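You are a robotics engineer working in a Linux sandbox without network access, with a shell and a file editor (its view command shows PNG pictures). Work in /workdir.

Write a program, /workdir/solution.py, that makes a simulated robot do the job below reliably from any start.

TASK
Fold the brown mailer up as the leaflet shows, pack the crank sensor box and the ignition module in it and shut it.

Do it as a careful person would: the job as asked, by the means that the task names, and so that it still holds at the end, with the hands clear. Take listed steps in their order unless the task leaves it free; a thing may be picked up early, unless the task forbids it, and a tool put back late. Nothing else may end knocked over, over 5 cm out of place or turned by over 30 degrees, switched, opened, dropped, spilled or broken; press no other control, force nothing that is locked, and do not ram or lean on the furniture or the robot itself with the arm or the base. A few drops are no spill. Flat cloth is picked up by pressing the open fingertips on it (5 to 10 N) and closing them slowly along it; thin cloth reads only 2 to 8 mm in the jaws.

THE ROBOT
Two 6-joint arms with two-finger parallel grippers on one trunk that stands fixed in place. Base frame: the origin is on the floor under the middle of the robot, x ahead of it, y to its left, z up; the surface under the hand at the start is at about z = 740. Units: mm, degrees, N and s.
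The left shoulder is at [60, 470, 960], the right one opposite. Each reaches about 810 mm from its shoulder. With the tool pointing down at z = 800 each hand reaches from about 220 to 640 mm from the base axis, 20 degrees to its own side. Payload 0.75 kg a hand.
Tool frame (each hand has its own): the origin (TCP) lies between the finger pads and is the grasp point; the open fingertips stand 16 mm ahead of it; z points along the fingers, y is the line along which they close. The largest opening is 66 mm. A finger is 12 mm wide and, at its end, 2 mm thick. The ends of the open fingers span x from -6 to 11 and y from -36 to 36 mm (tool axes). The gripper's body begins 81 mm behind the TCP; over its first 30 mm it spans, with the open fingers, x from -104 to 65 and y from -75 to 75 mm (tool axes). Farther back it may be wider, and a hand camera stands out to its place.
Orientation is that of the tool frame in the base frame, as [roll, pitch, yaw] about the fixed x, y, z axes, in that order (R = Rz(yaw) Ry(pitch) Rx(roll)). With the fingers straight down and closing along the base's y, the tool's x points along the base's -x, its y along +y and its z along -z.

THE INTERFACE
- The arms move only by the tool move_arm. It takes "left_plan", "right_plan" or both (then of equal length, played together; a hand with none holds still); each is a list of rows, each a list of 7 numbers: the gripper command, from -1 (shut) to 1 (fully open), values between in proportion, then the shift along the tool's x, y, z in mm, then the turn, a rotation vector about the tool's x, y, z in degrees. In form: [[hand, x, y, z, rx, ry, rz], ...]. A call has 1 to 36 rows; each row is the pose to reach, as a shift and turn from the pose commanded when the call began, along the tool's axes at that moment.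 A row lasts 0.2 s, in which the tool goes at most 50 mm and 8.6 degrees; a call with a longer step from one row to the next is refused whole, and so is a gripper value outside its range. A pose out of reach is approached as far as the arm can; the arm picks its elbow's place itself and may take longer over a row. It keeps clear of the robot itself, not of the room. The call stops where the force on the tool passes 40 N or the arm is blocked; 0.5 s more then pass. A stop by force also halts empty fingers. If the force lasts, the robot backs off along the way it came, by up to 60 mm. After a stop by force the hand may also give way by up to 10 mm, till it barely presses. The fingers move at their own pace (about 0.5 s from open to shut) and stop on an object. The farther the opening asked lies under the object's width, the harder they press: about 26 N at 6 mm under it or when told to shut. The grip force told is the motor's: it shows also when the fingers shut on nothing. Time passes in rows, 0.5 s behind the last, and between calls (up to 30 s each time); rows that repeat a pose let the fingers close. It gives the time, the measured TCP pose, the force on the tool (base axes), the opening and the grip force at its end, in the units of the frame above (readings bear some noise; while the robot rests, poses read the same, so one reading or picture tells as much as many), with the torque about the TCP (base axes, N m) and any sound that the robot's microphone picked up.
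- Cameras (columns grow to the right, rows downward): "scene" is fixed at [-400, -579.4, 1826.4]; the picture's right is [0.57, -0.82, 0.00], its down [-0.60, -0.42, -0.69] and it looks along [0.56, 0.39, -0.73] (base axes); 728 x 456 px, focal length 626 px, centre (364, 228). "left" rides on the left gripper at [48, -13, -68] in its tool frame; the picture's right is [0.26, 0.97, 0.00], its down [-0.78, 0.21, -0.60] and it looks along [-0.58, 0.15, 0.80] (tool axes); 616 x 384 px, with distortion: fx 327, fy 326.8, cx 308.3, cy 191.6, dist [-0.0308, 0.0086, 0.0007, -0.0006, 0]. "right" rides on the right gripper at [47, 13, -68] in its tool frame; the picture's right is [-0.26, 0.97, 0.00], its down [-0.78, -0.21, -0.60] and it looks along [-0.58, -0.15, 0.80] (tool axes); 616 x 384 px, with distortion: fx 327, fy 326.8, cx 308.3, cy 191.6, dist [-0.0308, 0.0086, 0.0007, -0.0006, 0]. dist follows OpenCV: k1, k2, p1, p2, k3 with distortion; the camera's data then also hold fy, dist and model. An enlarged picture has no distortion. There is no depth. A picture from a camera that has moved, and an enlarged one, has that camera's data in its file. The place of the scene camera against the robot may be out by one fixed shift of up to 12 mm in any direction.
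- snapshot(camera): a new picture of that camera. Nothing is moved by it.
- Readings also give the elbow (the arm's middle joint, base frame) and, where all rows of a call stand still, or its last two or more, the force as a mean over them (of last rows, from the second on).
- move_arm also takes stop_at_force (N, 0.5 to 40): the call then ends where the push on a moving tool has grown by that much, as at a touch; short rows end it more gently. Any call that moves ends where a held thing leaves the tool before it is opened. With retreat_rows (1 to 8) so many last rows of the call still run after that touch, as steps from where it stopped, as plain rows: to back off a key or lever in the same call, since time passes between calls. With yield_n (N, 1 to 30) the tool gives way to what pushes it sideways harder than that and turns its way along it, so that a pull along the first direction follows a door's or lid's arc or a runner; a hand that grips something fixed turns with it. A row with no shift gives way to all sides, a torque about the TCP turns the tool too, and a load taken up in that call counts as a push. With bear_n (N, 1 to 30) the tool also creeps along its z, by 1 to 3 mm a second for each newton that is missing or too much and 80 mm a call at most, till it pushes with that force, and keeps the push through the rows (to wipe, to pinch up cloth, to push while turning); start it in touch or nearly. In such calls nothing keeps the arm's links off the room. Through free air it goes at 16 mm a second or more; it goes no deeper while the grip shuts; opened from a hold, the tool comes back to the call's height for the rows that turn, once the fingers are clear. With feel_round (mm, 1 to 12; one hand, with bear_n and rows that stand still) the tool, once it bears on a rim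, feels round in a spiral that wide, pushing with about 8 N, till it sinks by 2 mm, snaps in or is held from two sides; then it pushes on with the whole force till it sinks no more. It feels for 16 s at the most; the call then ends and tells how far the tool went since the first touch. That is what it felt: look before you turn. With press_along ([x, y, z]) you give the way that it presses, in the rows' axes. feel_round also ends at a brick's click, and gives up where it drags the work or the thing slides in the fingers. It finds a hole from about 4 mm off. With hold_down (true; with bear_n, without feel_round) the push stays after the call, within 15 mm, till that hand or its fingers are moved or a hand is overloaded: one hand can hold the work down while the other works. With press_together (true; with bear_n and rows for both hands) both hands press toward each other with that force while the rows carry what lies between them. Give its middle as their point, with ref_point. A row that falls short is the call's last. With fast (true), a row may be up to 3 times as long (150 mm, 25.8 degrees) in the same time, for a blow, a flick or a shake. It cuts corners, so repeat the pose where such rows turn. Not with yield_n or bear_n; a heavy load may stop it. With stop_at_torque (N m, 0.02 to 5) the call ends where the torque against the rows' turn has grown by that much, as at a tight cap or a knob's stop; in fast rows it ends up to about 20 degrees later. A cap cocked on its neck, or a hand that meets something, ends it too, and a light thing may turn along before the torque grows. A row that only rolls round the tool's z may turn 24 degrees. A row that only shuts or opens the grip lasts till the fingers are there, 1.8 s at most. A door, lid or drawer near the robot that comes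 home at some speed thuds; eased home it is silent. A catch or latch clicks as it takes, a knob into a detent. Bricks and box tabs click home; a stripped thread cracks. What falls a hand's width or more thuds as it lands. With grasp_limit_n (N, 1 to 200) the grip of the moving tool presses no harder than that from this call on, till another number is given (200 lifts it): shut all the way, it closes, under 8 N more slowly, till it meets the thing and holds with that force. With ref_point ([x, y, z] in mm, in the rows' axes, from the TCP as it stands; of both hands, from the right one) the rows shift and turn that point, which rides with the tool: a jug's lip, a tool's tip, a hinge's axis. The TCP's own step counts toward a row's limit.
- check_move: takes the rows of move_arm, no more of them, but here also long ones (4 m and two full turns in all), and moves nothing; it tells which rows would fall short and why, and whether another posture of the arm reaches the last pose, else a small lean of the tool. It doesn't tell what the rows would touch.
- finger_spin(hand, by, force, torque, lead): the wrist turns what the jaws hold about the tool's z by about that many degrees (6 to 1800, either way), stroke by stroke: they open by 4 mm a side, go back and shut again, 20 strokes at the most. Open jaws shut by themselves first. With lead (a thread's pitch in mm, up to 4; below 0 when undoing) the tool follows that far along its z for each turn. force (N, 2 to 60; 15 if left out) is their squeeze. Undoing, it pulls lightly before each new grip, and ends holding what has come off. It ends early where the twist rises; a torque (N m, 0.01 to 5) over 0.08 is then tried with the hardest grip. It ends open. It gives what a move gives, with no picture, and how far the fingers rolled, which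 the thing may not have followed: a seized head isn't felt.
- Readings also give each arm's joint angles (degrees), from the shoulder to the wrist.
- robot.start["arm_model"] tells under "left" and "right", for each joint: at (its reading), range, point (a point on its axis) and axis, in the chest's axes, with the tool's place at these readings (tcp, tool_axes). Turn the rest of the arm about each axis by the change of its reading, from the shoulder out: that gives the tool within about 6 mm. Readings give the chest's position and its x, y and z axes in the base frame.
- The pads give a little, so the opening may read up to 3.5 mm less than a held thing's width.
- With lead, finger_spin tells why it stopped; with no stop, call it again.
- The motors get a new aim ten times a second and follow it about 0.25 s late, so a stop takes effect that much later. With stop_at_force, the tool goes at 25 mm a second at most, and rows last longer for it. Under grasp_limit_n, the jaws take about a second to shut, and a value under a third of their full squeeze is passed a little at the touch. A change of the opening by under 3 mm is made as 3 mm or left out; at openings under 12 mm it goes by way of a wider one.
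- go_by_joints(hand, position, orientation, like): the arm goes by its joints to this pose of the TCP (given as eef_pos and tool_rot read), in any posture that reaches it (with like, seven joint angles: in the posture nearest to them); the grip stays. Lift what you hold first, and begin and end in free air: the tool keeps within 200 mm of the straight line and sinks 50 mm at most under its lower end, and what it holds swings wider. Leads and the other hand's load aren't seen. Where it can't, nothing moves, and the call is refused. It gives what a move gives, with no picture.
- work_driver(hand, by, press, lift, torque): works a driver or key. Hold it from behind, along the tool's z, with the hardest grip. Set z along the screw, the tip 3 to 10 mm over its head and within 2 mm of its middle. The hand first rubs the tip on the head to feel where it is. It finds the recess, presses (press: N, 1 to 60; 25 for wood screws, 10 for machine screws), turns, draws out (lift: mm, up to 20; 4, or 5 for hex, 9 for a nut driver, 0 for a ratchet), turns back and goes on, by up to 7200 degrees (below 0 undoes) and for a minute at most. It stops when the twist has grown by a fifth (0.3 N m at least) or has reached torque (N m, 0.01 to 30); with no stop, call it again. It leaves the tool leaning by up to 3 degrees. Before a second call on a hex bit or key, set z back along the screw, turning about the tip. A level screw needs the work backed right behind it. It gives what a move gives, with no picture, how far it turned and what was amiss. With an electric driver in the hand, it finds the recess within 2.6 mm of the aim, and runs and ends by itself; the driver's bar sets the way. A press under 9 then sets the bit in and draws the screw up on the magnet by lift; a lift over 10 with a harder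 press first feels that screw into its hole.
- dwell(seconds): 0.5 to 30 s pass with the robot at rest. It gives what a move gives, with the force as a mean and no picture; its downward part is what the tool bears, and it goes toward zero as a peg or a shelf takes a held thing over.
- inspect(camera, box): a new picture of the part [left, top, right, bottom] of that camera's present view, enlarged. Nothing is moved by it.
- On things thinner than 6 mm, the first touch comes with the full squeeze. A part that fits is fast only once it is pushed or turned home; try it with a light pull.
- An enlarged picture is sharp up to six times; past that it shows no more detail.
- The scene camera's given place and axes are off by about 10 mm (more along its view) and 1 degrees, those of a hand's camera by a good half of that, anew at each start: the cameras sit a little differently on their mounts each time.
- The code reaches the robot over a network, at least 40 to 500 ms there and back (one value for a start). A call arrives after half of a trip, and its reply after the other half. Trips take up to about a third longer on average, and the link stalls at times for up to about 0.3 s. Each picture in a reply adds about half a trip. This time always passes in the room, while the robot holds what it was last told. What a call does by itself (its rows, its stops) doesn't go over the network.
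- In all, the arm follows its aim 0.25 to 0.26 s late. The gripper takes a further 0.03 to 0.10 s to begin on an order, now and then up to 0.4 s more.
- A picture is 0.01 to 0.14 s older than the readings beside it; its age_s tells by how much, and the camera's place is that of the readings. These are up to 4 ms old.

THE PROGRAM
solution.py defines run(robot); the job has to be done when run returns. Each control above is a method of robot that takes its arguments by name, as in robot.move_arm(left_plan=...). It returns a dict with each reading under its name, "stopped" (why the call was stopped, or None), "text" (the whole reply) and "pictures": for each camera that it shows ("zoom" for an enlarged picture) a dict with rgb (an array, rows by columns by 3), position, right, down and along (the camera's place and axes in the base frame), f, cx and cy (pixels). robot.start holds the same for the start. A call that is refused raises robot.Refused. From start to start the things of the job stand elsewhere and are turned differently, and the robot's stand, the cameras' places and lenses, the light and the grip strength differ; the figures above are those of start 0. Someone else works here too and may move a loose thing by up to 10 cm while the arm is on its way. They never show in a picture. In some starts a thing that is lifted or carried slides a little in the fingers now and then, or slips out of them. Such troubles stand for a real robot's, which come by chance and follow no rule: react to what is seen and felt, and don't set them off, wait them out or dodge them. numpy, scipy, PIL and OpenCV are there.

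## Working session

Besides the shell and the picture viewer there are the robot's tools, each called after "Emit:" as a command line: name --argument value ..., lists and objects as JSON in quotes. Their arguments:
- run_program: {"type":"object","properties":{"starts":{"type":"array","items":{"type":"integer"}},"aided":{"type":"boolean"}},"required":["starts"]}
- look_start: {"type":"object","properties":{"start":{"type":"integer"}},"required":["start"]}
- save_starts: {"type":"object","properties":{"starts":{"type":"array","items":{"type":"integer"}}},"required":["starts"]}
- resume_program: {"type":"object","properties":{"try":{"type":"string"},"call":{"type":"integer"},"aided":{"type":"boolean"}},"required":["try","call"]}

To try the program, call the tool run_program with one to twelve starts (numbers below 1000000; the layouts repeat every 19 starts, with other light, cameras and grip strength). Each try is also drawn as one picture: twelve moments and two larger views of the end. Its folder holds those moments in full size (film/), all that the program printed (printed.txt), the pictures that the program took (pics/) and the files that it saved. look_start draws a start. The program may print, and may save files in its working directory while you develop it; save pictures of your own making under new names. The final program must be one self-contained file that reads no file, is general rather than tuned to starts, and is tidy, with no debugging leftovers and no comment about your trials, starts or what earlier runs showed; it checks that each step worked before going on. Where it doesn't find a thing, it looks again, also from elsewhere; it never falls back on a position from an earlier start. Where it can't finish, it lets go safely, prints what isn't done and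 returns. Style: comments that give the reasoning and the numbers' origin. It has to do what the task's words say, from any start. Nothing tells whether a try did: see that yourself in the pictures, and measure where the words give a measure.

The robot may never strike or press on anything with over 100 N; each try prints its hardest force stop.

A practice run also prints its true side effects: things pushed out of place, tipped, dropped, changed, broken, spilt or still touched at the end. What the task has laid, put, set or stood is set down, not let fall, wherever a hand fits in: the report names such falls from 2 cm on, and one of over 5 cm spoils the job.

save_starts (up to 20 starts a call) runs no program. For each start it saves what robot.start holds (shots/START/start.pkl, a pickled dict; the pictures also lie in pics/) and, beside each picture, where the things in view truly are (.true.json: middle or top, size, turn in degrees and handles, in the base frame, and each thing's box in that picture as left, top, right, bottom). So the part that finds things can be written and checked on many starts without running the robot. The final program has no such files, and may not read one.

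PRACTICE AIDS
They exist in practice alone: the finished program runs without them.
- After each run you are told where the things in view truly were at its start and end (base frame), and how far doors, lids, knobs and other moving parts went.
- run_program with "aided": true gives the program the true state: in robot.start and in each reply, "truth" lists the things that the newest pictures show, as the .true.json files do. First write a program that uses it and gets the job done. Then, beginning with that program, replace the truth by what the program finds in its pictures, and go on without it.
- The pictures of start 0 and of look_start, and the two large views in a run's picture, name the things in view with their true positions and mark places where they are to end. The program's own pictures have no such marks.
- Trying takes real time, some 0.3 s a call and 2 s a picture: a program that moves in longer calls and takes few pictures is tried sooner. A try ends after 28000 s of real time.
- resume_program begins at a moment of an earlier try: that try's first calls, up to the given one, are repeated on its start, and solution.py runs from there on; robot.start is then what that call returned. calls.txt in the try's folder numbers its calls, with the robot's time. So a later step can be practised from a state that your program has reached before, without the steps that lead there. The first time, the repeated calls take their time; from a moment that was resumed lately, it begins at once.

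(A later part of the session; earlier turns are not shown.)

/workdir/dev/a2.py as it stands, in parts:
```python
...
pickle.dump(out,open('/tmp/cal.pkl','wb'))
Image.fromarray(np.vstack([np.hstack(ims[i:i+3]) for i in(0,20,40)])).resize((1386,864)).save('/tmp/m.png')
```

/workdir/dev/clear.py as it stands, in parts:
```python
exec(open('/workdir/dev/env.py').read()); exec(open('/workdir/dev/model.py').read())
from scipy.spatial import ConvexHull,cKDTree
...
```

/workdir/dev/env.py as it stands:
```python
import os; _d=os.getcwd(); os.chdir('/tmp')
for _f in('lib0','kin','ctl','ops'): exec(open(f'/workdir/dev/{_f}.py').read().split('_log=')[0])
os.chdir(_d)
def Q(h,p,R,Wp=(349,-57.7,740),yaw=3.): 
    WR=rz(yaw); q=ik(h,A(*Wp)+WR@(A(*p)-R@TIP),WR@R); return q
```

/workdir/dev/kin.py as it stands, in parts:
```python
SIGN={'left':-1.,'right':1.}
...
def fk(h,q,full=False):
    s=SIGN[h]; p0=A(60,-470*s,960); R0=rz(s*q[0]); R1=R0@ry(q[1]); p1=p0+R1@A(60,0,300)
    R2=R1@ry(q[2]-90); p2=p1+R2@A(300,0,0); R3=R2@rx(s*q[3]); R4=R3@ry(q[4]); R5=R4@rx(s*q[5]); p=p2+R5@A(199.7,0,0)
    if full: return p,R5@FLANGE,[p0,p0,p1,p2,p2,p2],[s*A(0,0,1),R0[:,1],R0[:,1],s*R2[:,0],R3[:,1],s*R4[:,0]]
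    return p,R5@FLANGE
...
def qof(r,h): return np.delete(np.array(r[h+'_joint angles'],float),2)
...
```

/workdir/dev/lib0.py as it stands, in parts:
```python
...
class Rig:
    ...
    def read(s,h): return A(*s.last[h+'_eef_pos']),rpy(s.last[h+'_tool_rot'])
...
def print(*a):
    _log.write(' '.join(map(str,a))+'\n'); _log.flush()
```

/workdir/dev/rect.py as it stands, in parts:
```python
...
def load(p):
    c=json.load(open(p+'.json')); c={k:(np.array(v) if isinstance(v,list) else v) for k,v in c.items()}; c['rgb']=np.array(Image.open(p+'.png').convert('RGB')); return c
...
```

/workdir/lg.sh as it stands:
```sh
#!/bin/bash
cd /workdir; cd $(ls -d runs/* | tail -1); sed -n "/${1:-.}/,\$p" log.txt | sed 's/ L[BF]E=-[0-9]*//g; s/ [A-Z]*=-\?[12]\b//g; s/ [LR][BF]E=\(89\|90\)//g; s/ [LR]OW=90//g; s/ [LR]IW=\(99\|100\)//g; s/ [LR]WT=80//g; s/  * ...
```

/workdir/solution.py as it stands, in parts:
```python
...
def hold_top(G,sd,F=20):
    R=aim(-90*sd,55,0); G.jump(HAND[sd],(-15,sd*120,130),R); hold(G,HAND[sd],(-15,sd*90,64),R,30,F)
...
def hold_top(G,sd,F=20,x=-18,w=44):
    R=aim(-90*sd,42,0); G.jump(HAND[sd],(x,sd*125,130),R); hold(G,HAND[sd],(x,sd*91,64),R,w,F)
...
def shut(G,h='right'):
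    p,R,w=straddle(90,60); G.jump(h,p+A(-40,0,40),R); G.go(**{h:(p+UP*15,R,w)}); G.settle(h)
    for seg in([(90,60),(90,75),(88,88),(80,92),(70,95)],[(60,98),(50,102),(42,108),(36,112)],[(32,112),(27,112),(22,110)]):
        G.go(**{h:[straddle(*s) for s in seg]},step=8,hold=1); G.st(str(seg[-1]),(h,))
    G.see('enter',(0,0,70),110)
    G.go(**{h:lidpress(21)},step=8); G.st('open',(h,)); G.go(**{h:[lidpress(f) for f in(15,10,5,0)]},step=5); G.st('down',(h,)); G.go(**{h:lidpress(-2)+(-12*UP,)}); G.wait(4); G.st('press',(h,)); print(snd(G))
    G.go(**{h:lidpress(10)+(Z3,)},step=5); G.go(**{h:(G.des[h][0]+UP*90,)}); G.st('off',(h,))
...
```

Emit:
resume_program --try "047_start12" --call 318 --aided true

```text
start 12: the program ran to its end; ended at 749 s after 84 calls; force stops 0; side effects: none; picture: runs/050_start12/film.png
truly, at the start (base frame, mm): brown mailer middle [349.0, -58.0, 741.0], turned -87.0 degrees; crank sensor box middle [336.0, -364.0, 749.0], turned 153.0 degrees; brown mailer inside top [353.0, -57.0, 743.0], turned -87.0 degrees; ignition module middle [399.0, 300.0, 748.0], turned -128.0 degrees; brown mailer left wall top middle [340.0, 102.0, 742.0], turned to -0.0 degrees (shut 90.0, open 0.0); brown mailer left outer wall middle [342.0, 67.0, 742.0], turned to -0.0 degrees (shut 90.0, open 0.0); brown mailer left inner wall middle [338.0, 136.0, 742.0], turned to -0.0 degrees (shut 90.0, open 0.0); brown mailer left front ear middle [259.0, 51.0, 742.0], turned to -0.0 degrees (shut 90.0, open 0.0); brown mailer left back ear middle [427.0, 60.0, 741.0], turned to 0.0 degrees (shut 90.0, open 0.0); brown mailer front wall middle [264.0, -62.0, 741.0], turned to 0.0 degrees (shut 90.0, open 0.0); brown mailer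 back wall middle [434.0, -53.0, 741.0], turned to -0.0 degrees (shut 90.0, open 0.0); brown mailer left lid wing middle [513.0, 57.0, 741.0], turned to 0.0 degrees (shut 90.0, open 0.0); brown mailer right inner wall middle [359.0, -252.0, 741.0], turned to -0.0 degrees (shut 90.0, open 0.0); brown mailer right wall top middle [358.0, -217.0, 741.0], turned to -0.0 degrees (shut 90.0, open 0.0); brown mailer right outer wall middle [356.0, -183.0, 741.0], turned to -0.0 degrees (shut 90.0, open 0.0); brown mailer right front ear middle [271.0, -176.0, 741.0], turned to -0.0 degrees (shut 90.0, open 0.0)
truly, at the end (base frame, mm): brown mailer middle [415.0, -5.0, 741.0], turned -87.0 degrees; crank sensor box middle [423.0, -34.0, 752.0], turned -177.0 degrees; ignition module middle [420.0, 24.0, 751.0], turned -177.0 degrees; brown mailer right wall top middle [420.0, -95.0, 805.0], turned to 89.1 degrees (shut 90.0, open 0.0); brown mailer left wall top middle [411.0, 85.0, 805.0], turned to 88.5 degrees (shut 90.0, open 0.0); brown mailer right outer wall middle [420.0, -98.0, 773.0], turned to 89.6 degrees (shut 90.0, open 0.0); brown mailer right lid wing middle [420.0, -87.0, 779.0], turned to 89.1 degrees (shut 90.0, open 0.0); brown mailer right inner wall middle [419.0, -91.0, 774.0], turned to 90.2 degrees (shut 90.0, open 0.0); brown mailer left outer wall middle [411.0, 89.0, 773.0], turned to 89.6 degrees (shut 90.0, open 0.0); brown mailer left lid wing middle [413.0, 78.0, 779.0], turned to 89.1 degrees (shut 90.0, open 0.0); brown mailer left inner wall middle [411.0, 81.0, 774.0], turned to 90.8 degrees (shut 90.0, open 0.0); brown mailer lid middle [416.0, -5.0, 802.0], turned to 91.3 degrees (shut 90.0, open 0.0); brown mailer front wall middle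 [361.0, -7.0, 773.0], turned to 89.2 degrees (shut 90.0, open 0.0); brown mailer tuck flap middle [364.0, -7.0, 772.0], turned to 88.3 degrees (shut 90.0, open 0.0); brown mailer back wall middle [469.0, -2.0, 773.0], turned to 91.2 degrees (shut 90.0, open 0.0); leaflet middle [740.0, 27.0, 873.0], turned -96.0 degrees
truly, parts that move: brown mailer left wall top turns from 90 (shut) to 0 (open) degrees: -0 at the start, -0 to 89.6 on the way, 88.5 at the end; brown mailer left outer wall turns from 90 (shut) to 0 (open) degrees: -0 at the start, -0 to 90.4 on the way, 89.6 at the end; brown mailer left inner wall turns from 90 (shut) to 0 (open) degrees: -0 at the start, -0 to 99.2 on the way, 90.8 at the end; brown mailer left front ear turns from 90 (shut) to 0 (open) degrees: -0 at the start, -0 to -0 on the way, -0 at the end; brown mailer left back ear turns from 90 (shut) to 0 (open) degrees: 0 at the start, 0 to 0 on the way, 0 at the end; brown mailer front wall turns from 90 (shut) to 0 (open) degrees: 0 at the start, 0 to 89.5 on the way, 89.2 at the end; brown mailer back wall turns from 90 (shut) to 0 (open) degrees: -0 at the start, -0 to 91.2 on the way, 91.2 at the end; brown mailer left lid wing turns from 90 (shut) to 0 (open) degrees: 0 at the start, 0 to 148.5 on the way, 89.1 at the end
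```

```bash
cd /workdir; ./lg.sh
```

```text
hold t=602 | R [-12.4 90.5 67.4] e=[-0.4 -0.5 -0.6] F=[ 1. 2. 20.] w=0 B[0 0 1]/-0/0 BW=89 FW=89 LIW=92 LWT=89
pinch t=612 | L [ 56.2 66.3 204.9] e=[-0.2 -1.7 2.8] F=[-1. 1. 2.] w=2 B[0 0 1]/1/0 BW=89 FW=89 LIW=91 LWT=89
t30 t=614 | L [ 38.2 66.3 201. ] e=[-1.6 -1.7 3.1] F=[ 0. 1. -0.] w=2 B[0 0 1]/1/0 BW=89 FW=89 LIW=91 LWT=89 TF=24
t90 t=618 | L [ 20.6 66.3 170.6] e=[-2.3 -1.7 1. ] F=[-0. 1. -0.] w=2 B[0 0 1]/1/0 BW=89 FW=89 LIW=91 LWT=89 TF=86
t115 t=620 | L [ 23.2 66.2 155.8] e=[-2.5 -1.8 0.1] F=[-3. 2. -1.] w=2 B[0 0 1]/1/0 BW=89 FW=89 LIW=91 LWT=89 TF=111
tuck t=631 | L [ 27.1 181.2 181.4] e=[ 1.9 1.2 -0. ] F=[ 2. -1. -3.] w=30 B[0 0 1]/1/0 BW=89 FW=89 LIW=91 LWT=89 TF=64
 retrack [-0. -0.3 0. ] -0.1
w47 t=641 | L [ 56.4 123. 113.6] e=[ 8.3 7.7 -0.4] F=[ 5. 1. -2.] w=47 B[0 0 1]/1/0 BW=91 FW=89 LIW=91 LLW=26 LWT=90 L=5 TF=64
w120 t=644 | L [ 46. 65. 114.9] e=[0.6 0.8 0.9] F=[-3. 3. 1.] w=52 B[0 0 1]/1/0 BW=90 FW=89 LIW=91 LLW=119 LWT=90 TF=63
wtop t=651 | L [ 47.2 50.6 115.4] e=[2.5 2. 1.4] F=[-4. 3. 1.] w=23 B[0 0 1]/1/0 BW=90 FW=89 LIW=91 LLW=148 LWT=90 TF=63
wing t=653 | L [ 43.2 166.9 114.5] e=[0.7 1.1 0.5] F=[ 3. -2. -2.] w=58 B[0 0 1]/1/0 BW=90 FW=89 LIW=91 LLW=87 LWT=90 TF=63
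 retrack [0. 0. 0.] 0.0
hold t=668 | L [-12.3 -90.4 65.8] e=[-0.3 0.6 -2.2] F=[ 3. -2. 20.] w=0 B[0 0 1]/1/0 BW=90 FW=89 LIW=91 LLW=87 LWT=89 RIW=91 RWT=89 TF=63
 retrack [-0.2 -0.4 0. ] 0.4
w47 t=677 | R [ 55.2 -121.5 112.8] e=[ 7.1 -6.2 -1.2] F=[ 5. -1. -2.] w=46 B[0 0 1]/0/0 BW=91 FW=90 LIW=91 LLW=87 LWT=89 L=4 RIW=90 RLW=29 RWT=90 TF=63
w120 t=679 | R [ 46.4 -66.6 113.4] e=[ 1.1 -2.5 -0.6] F=[-4. -4. 0.] w=52 B[0 0 1]/0/0 BW=91 FW=90 LIW=91 LLW=87 LWT=89 RIW=90 RLW=118 RWT=90 TF=63
wtop t=686 | R [ 45.7 -49.7 114.6] e=[ 0.9 -1.1 0.6] F=[-5. -3. 1.] w=24 B[0 0 1]/0/0 BW=90 FW=90 LIW=91 LLW=87 LWT=89 RIW=90 RLW=148 RWT=90 TF=63
wing t=689 | R [ 43.5 -166.5 113.1] e=[ 1. -0.7 -0.9] F=[ 3. 2. -2.] w=58 B[0 0 1]/0/0 BW=90 FW=90 LIW=91 LLW=87 LWT=89 RIW=90 RLW=86 RWT=90 TF=63
 retrack [0. 0. 0.] -0.0
MARK wings 373
hold t=702 | L [-2.6 95.2 62.9] e=[-2.6 4.2 -6.1] F=[ 2. 1. 16.] w=60 B[0 0 1]/0/0 BW=90 FW=90 LIW=91 LLW=87 LWT=89 RIW=90 RLW=86 RWT=89 TF=63
(70, 95) t=714 | R [ 14.5 1.4 168. ] e=[3.8 1.4 3.9] F=[3. 5. 3.] w=46 B[0 0 1]/0/0 BW=91 FW=90 LIW=91 LLW=87 LWT=89 L=18 RIW=90 RLW=86 RWT=89 TF=93
 STOP stopped in row 12 (right hand): the held thing left the tool; the commanded pose is now the measured one
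(36, 112) t=719 | R [-22.4 4.3 105.6] e=[-1.8 4.3 2. ] F=[1. 5. 6.] w=39 B[0 0 1]/0/0 BW=91 FW=90 LIW=91 LLW=88 LWT=89 L=50 RIW=90 RLW=88 RWT=89 TF=110
(22, 110) t=720 | R [-31.5 4.6 84.4] e=[-3.8 4.6 1.2] F=[-0. 4. 2.] w=39 B[0 0 1]/0/0 BW=91 FW=90 LIW=91 LLW=89 LWT=89 L=67 RIW=90 RLW=88 RWT=89 TF=105
open t=722 | R [-39.2 -0.7 87.9] e=[ 3.9 -0.7 2.3] F=[-1. -3. 2.] w=66 B[0 0 1]/0/0 BW=91 FW=89 LIW=91 LLW=88 LWT=89 L=64 RIW=90 RLW=88 RWT=89 TF=105
down t=724 | R [-45.3 0.2 64.4] e=[3.1 0.2 3.7] F=[1. 0. 3.] w=66 B[0 0 1]/0/0 BW=91 FW=89 LIW=91 LLW=89 LWT=89 L=85 RIW=90 RLW=89 RWT=89 TF=94
press t=730 | R [-47.6 -1.5 57.7] e=[ 0.8 -1.5 -0.6] F=[-0. -1. 14.] w=66 B[-1 -1 1]/0/0 BW=91 FW=89 LIW=91 LLW=89 LWT=89 L=91 RIW=90 RLW=89 RWT=89 TF=88

off t=733 | R [-46.5 -1.3 156.1] e=[ 0.5 -1.3 -6.7] F=[-0. 1. -1.] w=66 B[-1 -1 1]/0/0 BW=91 FW=89 LIW=91 LLW=89 LWT=88 L=91 RIW=90 RLW=89 RWT=89 TF=88
end t=748 | L [ 7.5 197.5 183.6] e=[ 7.5 -2.5 23.6] F=[ 4. -1. -1.] w=60 | R [ -39.4 -200.9 157.3] e=[ 0.6 -0.9 -2.7] F=[ 4. 3. -0.] w=66 B[-1 -1 1]/0/0 FW=89 LIW=91 LLW=89 LWT=88 L=91 RIW=9
```

View /workdir/runs/050_start12/film.png

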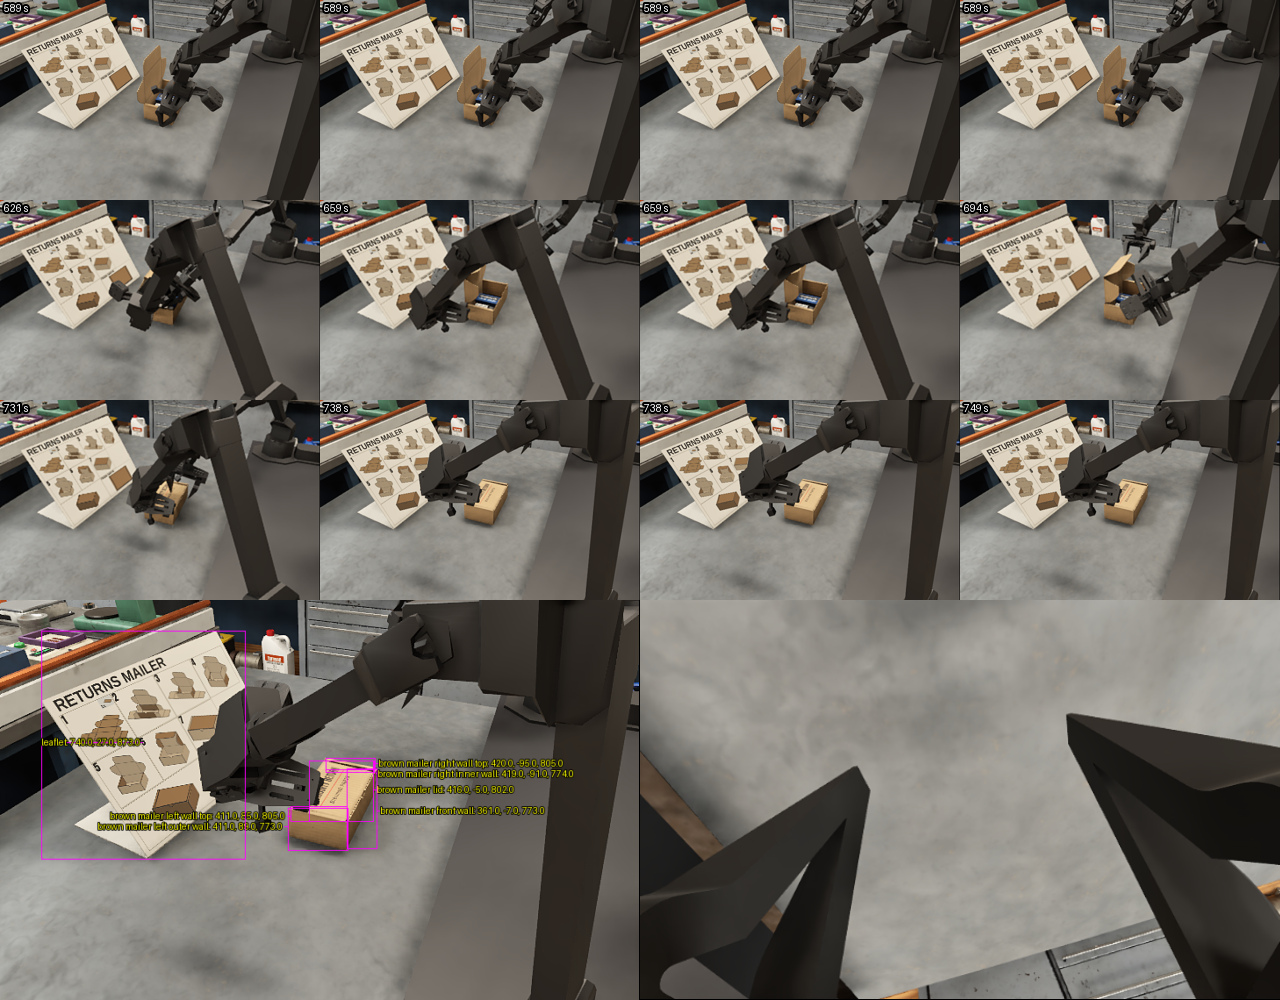

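```bash
cd /workdir
cp solution.py dev/sol_050.py; cat dev/flat.py dev/a3.py dev/e2.py; ls runs/004_start12 | head -50
```

```text
from scipy.ndimage import map_coordinates
HALF=[(-107,0),(-110,7),(-117,10),(-117,89.8),(-115.3,89.8),(-114,115),(-100,139),(-61,139),(-57,135),(-55.4,135),(-55.4,156.3),(-51.5,156.3),(-48.7,223.3),(-39,223.3),(-36.5,226.5),(-20,226.5),(-17.5,223.3),
 (17.5,223.3),(20,226.5),(36.5,226.5),(39,223.3),(48.7,223.3),(51.5,156.3),(55.4,156.3),(55.4,135),(57,135),(61,139),(100,139),(114,115),(115.3,89.8),(117,89.8),(117,82),(120,82),(124,97),(132,109),(147,123),(165,135.5),(197,135.5),(214,82),(221.6,82),(221.6,77.5),(259,77.5),(268,75),(275,68),(277.6,59),(277.6,0)]
def outline_samples(step=4.0):
    P=np.array(HALF+[(x,-y) for x,y in HALF[-2:0:-1]],float); pts=[];nr=[]
    for a,b in zip(P,np.roll(P,-1,0)):
        L=np.linalg.norm(b-a)
        if L<9: continue
        t=(b-a)/L; k=max(1,int((L-4)/step))
        for f in (np.arange(k)+0.5)/k*(L-4)+2: pts.append(a+f*t); nr.append((-t[1],t[0]))
    return np.array(pts),np.array(nr)
OUT_P,OUT_N=outline_samples()
def campose(c): return np.array(c['position'],float),Rot.from_matrix(np.column_stack([c['right'],c['down'],c['along']])).as_matrix()
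def project(c,p,R,P):
    d=(P-p)@R; z=np.maximum(d[...,2],1e-3); x=d[...,0]/z; y=d[...,1]/z
    if 'dist' in c:
        k1,k2,p1,p2,k3=c['dist']; r2=np.minimum(x*x+y*y,3); s=1+k1*r2+k2*r2*r2
        x,y=x*s+2*p1*x*y+p2*(r2+2*x*x),y*s+p1*(r2+2*y*y)+2*p2*x*y
    return np.stack([c['cx']+c['f']*x,c['cy']+c.get('fy',c['f'])*y],-1)
def samp(im,uv): return map_coordinates(im,[uv[...,1]-0.5,uv[...,0]-0.5],order=1,mode='nearest')
def fit_flat(c,p,R,reach=(40,25,15,8,5,3,3)):
    """camera pose in the blank's frame (z=0: table)"""
    rgb=cv2.GaussianBlur(c['rgb'].astype(np.float32),(0,0),0.7); H,W=rgb.shape[:2]
    lum=rgb.mean(2); tan=(rgb[...,0]-rgb[...,2])/(lum+20)
    P=np.c_[OUT_P,np.full(len(OUT_P),3.0)]; N=np.c_[OUT_N,np.zeros(len(OUT_P))]; p0,R0=p.copy(),R.copy()
    for r in reach:
        uv=project(c,p,R,P); t=project(c,p,R,P+np.cross(N,A(0,0,1)))-uv; n=np.c_[t[:,1],-t[:,0]]; n/=np.linalg.norm(n,axis=1)[:,None]+1e-9
        n*=np.sign(((project(c,p,R,P+N)-uv)*n).sum(1))[:,None]
        s=np.arange(-r-3,r+3.1,0.5); X=uv[:,None]+s[None,:,None]*n[:,None]
        ins=(X[...,0]>1)&(X[...,0]<W-1)&(X[...,1]>1)&(X[...,1]<H-1)
        T=samp(tan,X); Lm=samp(lum,X)
        ok=ins[:,:-12]&ins[:,12:]&(T[:,:-12]>0.18)&(T[:,12:]<T[:,:-12]-0.08)&(Lm[:,12:]>45)&(Lm[:,:-12]>90)
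        g=(Lm[:,4:-8]-Lm[:,8:-4])*ok; k=np.argmax(g*(1-0.3*np.abs(s[6:-6])/r),1); i=np.arange(len(k)); good=(g[i,k]>8)&(k>0)&(k<g.shape[1]-1)&(((P-p)@R)[:,2]>30)
        gg=(Lm[:,4:-8]-Lm[:,8:-4]); kk=np.clip(k,1,g.shape[1]-2); a,b,d=gg[i,kk-1],gg[i,kk],gg[i,kk+1]
        off=s[6:-6][k]+0.5*np.clip(0.5*(a-d)/np.minimum(a-2*b+d,-1e-6),-1,1)
        tgt=(uv+off[:,None]*n)[good]; ng=n[good]; Pg=P[good]
        if good.sum()<10: return None
        for it in range(4):
            f=lambda x:((project(c,p+x[:3],rotv(x[3:])@R,Pg)-tgt)*ng).sum(1)
            e=f(np.zeros(6)); J=np.column_stack([(f(np.eye(6)[j]*0.01)-e)/0.01 for j in range(6)])
            sg=max(0.5,r/5); w=1/(1+(e/sg)**2)/sg**2; pr=A(*[1/15**2]*3,*[1/5**2]*3)*10
            Hs=J.T@(J*w[:,None]); x=-np.linalg.solve(Hs+np.diag(pr*(1 if r>5 else 0.1)),J.T@(w*e)+pr*(1 if r>5 else 0.1)*np.r_[p-p0,logr(R@R0.T)])
            p=p+x[:3]; R=rotv(x[3:])@R
    return dict(p=p,R=R,n=int((np.abs(e)<1.5).sum()),rms=float(np.sqrt(np.mean(np.minimum(e*e,4)))),H=Hs,P=Pg,tgt=tgt,nrm=ng,e=e,idx=np.where(good)[0])
def draw_flat(c,p,R,fit=None):
    im=c['rgb'].copy(); P=np.array(HALF+[(x,-y) for x,y in HALF[-2:0:-1]],float); P=np.c_[P,np.full(len(P),3.)]
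    cv2.polylines(im,[np.int32((project(c,p,R,P)-0.5)*16)],True,(255,0,0),1,cv2.LINE_AA,4)
    if fit:
        for u in fit['tgt']: cv2.circle(im,(int(u[0]),int(u[1])),1,(0,200,0),-1)
    return im
for f in('lib0','kin','flat'): exec(open(f'dev/{f}.py').read())
from scipy.optimize import least_squares
np.set_printoptions(precision=2)
D=pickle.load(open('/tmp/cal.pkl','rb'))
Bp,BR=A(349,-57.7,740),rz(3.05)
def grav(h,q):
    p,R,P,Z=fk(h,q,True)
    ms=[(0.8,(P[1]+P[2])/2+A(0,0,30),2),(0.7,(P[2]+P[3])/2,3),(0.85,P[3]+R@A(-10,0,85),6)]
    return np.array([sum(np.cross(c-P[j],A(0,0,-9.81*m))@Z[j] for m,c,k in ms if j<k)/1000 for j in range(6)])
for run in sorted({d['run'] for d in D}):
  for h in SIGN:
    S=[d for d in D if d['run']==run and d['h']==h]
    for d in S:
        d['tp'],d['tR']=A(*d['last'][h+'_eef_pos']),rpy(d['last'][h+'_tool_rot']); d['qq']=ik(h,d['tp'],d['tR']); d['g']=grav(h,d['qq'])
        cp,cR=campose(d['c']); d['mp'],d['mR']=d['tR'].T@(cp-d['tp']),d['tR'].T@cR
    mp=np.mean([d['mp'] for d in S],0); mR=Rot.from_matrix([d['mR'] for d in S]).mean().as_matrix()
    def pose(x,d):
        p,R=fk(h,d['qq']+x[:6]+x[12:18]*d['g']); return BR.T@(p+R@(mp+x[6:9])-Bp),BR.T@R@rotv(x[9:12])@mR
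    for mode in(0,1):
        def res(x):
            o=[]
            for d in S:
                p,R=pose(x,d); F=d['F']; e=np.r_[p-F['p'],logr(R@F['R'].T)]
                C=np.linalg.inv(F['H'])*20+np.diag([0.5**2]*3+[0.1**2]*3); o.append(np.linalg.cholesky(np.linalg.inv(C)).T@e)
            return np.r_[np.concatenate(o),x[:6]/3,x[6:9]/3,x[9:12]/1,x[12:]/(2 if mode else 1e-4)]
        r=least_squares(res,np.zeros(18)); x=r.x
        E=[]
        for d in S:
            p,R=pose(x,d); F=d['F']; Dl=F['R']@R.T; t=BR.T@(d['tp']-Bp); E.append(np.r_[F['p']+Dl@(t-p)-t,logr(Dl)])
        E=np.array(E)
        print(run[-2:],h,mode,f'cost {r.cost:.0f} dq',x[:6],'cam',x[6:12],'g',x[12:] if mode else '','\n      rms',np.sqrt((E**2).mean(0)))
PARK={'left':A(330,450,1000),'right':A(330,-450,1000)}
def run(robot):
    G=Rig(robot); rng=np.random.default_rng(3)
    b=G.truth()['brown mailer']; c=A(*b['centre'])
    G.move(left=(PARK['left'],DOWN),right=(PARK['right'],DOWN))
    G.snap('scene','scene')
    for h in SIGN:
        s=SIGN[h]; n=0
        while n<18:
            tilt=rng.uniform(0,55); az=s*rng.uniform(0,100); spin=rng.uniform(-90,90)
            R=rz(az)@ry(-tilt)@DOWN@rz(spin)
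            ray=R@unit(A(-0.33,-0.09*s,0.94)); d=rng.uniform(170,330)
            cam=c+A(rng.uniform(-20,40),-s*rng.uniform(0,100),0)-ray*d
            p=cam-R@A(48,13*s,-68)
            q=ik(h,p,R)
            pts=[p+R@A(x,y,z) for x,y,z in[(0,36,16),(0,-36,16),(0,75,-81),(0,-75,-81),(-115,0,-110),(-115,0,-150),(65,0,-70),(0,0,-200)]]
            if q is None or np.any(q<QLO+5) or np.any(q>QHI-5) or q[4]<20 or abs(q[3])>100 or abs(q[5])>150 or min(t[2] for t in pts)<790 or max(t[0] for t in pts)>520 or min(t[0] for t in pts if t[2]<960 or t is pts[0])<190 or ray[2]>-0.55: continue
            try: G.joints(h,p,R,like=list(map(float,np.insert(q,2,0))))
            except robot.Refused as e: print(e); continue
            G.note(robot.dwell(seconds=0.5))
            G.snap(h,f'{h}{n:02d}'); n+=1
        G.move(**{h:(None,None,-1)},hold=3); G.note(robot.dwell(seconds=0.5)); G.snap(h,f'shut_{h}')
        G.joints(h,PARK[h],DOWN)
calls.txt
film
film.png
left00.pkl
left00.png
left01.pkl
left01.png
left02.pkl
left02.png
left03.pkl
left03.png
left04.pkl
left04.png
left05.pkl
left05.png
left06.pkl
left06.png
left07.pkl
left07.png
left08.pkl
left08.png
left09.pkl
left09.png
left10.pkl
left10.png
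left11.pkl
left11.png
left12.pkl
left12.png
left13.pkl
left13.png
left14.pkl
left14.png
left15.pkl
left15.png
left16.pkl
left16.png
left17.pkl
left17.png
pics
printed.txt
right00.pkl
right00.png
right01.pkl
right01.png
right02.pkl
right02.png
right03.pkl
right03.png
right04.pkl
```

```bash
cd /workdir; python3 - <<'E'
import pickle,json,glob
L=pickle.load(open('runs/050_start12/moves.pkl','rb'))
for c,r in L:
    if 694<r['time']<740:
        print(r['time'],{h[0]:v[0].round(1).tolist() for h,v in c.items()},'L',r['left_eef_pos'],r['left_ft_force'],'R',r['right_eef_pos'],r['right_gripper_width'],r['right_gripper_force'],(r['stopped'] or '')[:30])
for i in range(19):
    for f in glob.glob(f'shots/{i}/pics/*.true.json'):
        t=[t for t in json.load(open(f))['things'] if t['name']=='leaflet']
        if t: print(i,t[0]['centre'],t[0]['size'],t[0]['yaw'],t[0]['tilt']); break
S=pickle.load(open('shots/12/start.pkl','rb')); print([k for k in S]); print({k:v for k,v in S['pictures']['left'].items() if k!='rgb'})
E
```

```text
694.1 {'l': [322.1, 166.6, 900.9]} L [321.5, 166.3, 891.8] [1.5, -1.9, -0.5] R [474.1, -186.1, 871.5] 58.2 0.1 
698.0 {'l': [413.6, 91.4, 841.0]} L [409.4, 96.4, 830.4] [-2.5, 2.2, 1.1] R [474.1, -186.1, 871.5] 58.2 0.1 
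699.1 {'l': [415.4, 90.3, 851.3]} L [410.1, 96.3, 830.3] [-0.2, 0.6, -1.6] R [474.1, -186.1, 871.5] 58.2 0.0 
700.1 {'l': [411.6, 93.0, 849.0]} L [410.5, 96.6, 831.8] [3.0, -1.5, -2.0] R [474.1, -186.1, 871.5] 58.2 0.0 
701.1 {'l': [410.0, 93.9, 830.0]} L [409.3, 96.6, 825.7] [0.5, -0.8, 1.8] R [474.1, -186.1, 871.5] 58.2 0.0 
702.1 {'l': [398.0, 106.4, 799.4]} L [407.2, 100.7, 817.1] [1.7, 0.7, 15.7] R [474.1, -186.2, 871.5] 58.2 0.2 
707.6 {'r': [466.9, -13.6, 982.3]} L [407.2, 100.8, 816.9] [-0.1, 0.5, 17.9] R [459.9, -14.7, 969.8] 58.2 0.6 
708.7 {'r': [469.2, -12.5, 980.9]} L [407.2, 100.9, 816.9] [0.7, 1.2, 17.7] R [463.2, -12.9, 968.9] 58.2 0.3 
709.7 {'r': [468.3, -13.4, 979.8]} L [407.2, 100.9, 816.9] [0.4, 0.7, 17.7] R [463.3, -13.1, 968.8] 58.2 0.4 
710.7 {'r': [463.3, -11.8, 987.8]} L [407.2, 100.9, 816.9] [0.1, 1.2, 17.5] R [461.9, -13.0, 968.4] 58.2 0.6 
713.9 {'r': [422.1, -12.4, 932.9]} L [407.2, 100.9, 816.8] [0.6, 1.5, 18.2] R [424.7, -14.8, 919.2] 46.4 0.0 
717.7 {'r': [397.4, -14.6, 863.6]} L [407.1, 100.9, 816.6] [-0.6, 0.0, 3.7] R [393.3, -11.9, 864.3] 39.2 2.4 stopped in row 12 (right hand)
718.9 {'r': [396.5, -16.0, 868.0]} L [407.1, 100.9, 816.6] [-0.5, 1.3, 3.3] R [390.4, -12.3, 859.8] 39.2 2.5 
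720.4 {'r': [385.2, -12.9, 854.8]} L [407.1, 100.9, 816.6] [-0.2, 0.6, 3.6] R [380.3, -14.0, 836.9] 39.2 2.9 
722.2 {'r': [376.8, -12.9, 853.0]} L [407.0, 100.9, 816.6] [-0.8, 0.2, 2.6] R [375.4, -16.9, 843.6] 66.0 0.0 
724.5 {'r': [366.4, -13.3, 824.0]} L [407.0, 100.9, 816.6] [-1.0, 0.5, 3.2] R [369.4, -16.5, 820.1] 66.0 0.0 
725.3 {'r': [360.8, -19.5, 804.8]} L [406.9, 101.1, 816.3] [0.5, 0.7, 0.0] R [367.3, -18.1, 813.5] 66.0 0.0 
731.1 {'r': [374.3, -10.8, 851.7]} L [406.8, 101.1, 816.3] [-0.6, 0.0, 0.0] R [367.4, -16.8, 824.6] 66.0 0.1 
732.6 {'r': [371.6, -13.8, 941.8]} L [406.8, 101.1, 816.3] [-0.9, -0.5, 0.3] R [367.8, -17.3, 911.9] 66.0 0.1 
733.8 {'l': [415.5, 89.6, 844.8]} L [419.6, 88.5, 851.7] [1.3, -0.4, -1.6] R [367.7, -17.5, 911.9] 66.0 0.0 
735.1 {'l': [413.4, 91.6, 904.3]} L [417.0, 90.2, 912.0] [-0.4, 0.2, -2.1] R [367.7, -17.5, 911.9] 66.0 0.1 
737.7 {'l': [406.2, 206.6, 926.8], 'r': [383.4, -214.6, 926.7]} L [411.5, 204.2, 936.4] [4.0, -0.8, -1.0] R [381.5, -215.1, 913.3] 66.0 0.1 
['stopped', 'text', 'time', 'left_eef_pos', 'left_tool_rot', 'left_ft_force', 'left_ft_torque', 'left_gripper_width', 'left_gripper_force', 'left_joint angles', 'left_elbow', 'right_eef_pos', 'right_tool_rot', 'right_ft_force', 'right_ft_torque', 'right_gripper_width', 'right_gripper_force', 'right_joint angles', 'right_elbow', 'chest position', 'chest axes', 'pictures', 'arm_model']
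{'position': array([ 294.6,   78.9, 1069.9]), 'right': array([-0.2491,  0.9682,  0.0225]), 'down': array([0.786 , 0.1885, 0.5887]), 'along': array([ 0.5657,  0.1643, -0.808 ]), 'f': 327.0, 'cx': 308.3, 'cy': 191.6, 'fy': 326.8, 'dist': array([-0.0308,  0.0086,  0.0007, -0.0006,  0.    ]), 'model': 'radial', 'age_s': 0.03}
```

```bash
cd /workdir
python3 - <<'E'
exec(open('dev/env.py').read())
import json,glob
m=0;crops=[]
for i in range(19):
    S=pickle.load(open(f'shots/{i}/start.pkl','rb'))
    for h in SIGN:
        p,R=fk(h,qof(S,h)); m=max(m,np.linalg.norm(p-S[h+'_eef_pos']))
print(m)
for f in sorted(glob.glob('shots/*/pics/000_[lr]*.true.json')):
    for t in json.load(open(f))['things']:
        if t['name'] in('crank sensor box','ignition module'):
            b=t['box']; c=((b[0]+b[2])//2,(b[1]+b[3])//2)
            if 70<c[0]<546 and 60<c[1]<324:
                im=Image.open(f.replace('.true.json','.png')).crop((c[0]-70,c[1]-55,c[0]+70,c[1]+55)).resize((280,220),Image.LANCZOS); crops.append(np.array(im)[...,:3])
print(len(crops)); crops=crops[:15]+[crops[0]*0]*(15-len(crops[:15]))
Image.fromarray(np.vstack([np.hstack(crops[i:i+5]) for i in(0,5,10)])).save('/tmp/m.png')
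E
```

```text
1.0929273753525246Traceback (most recent call last):
  File "<stdin>", line 12, in <module>
KeyError: 'box'
```

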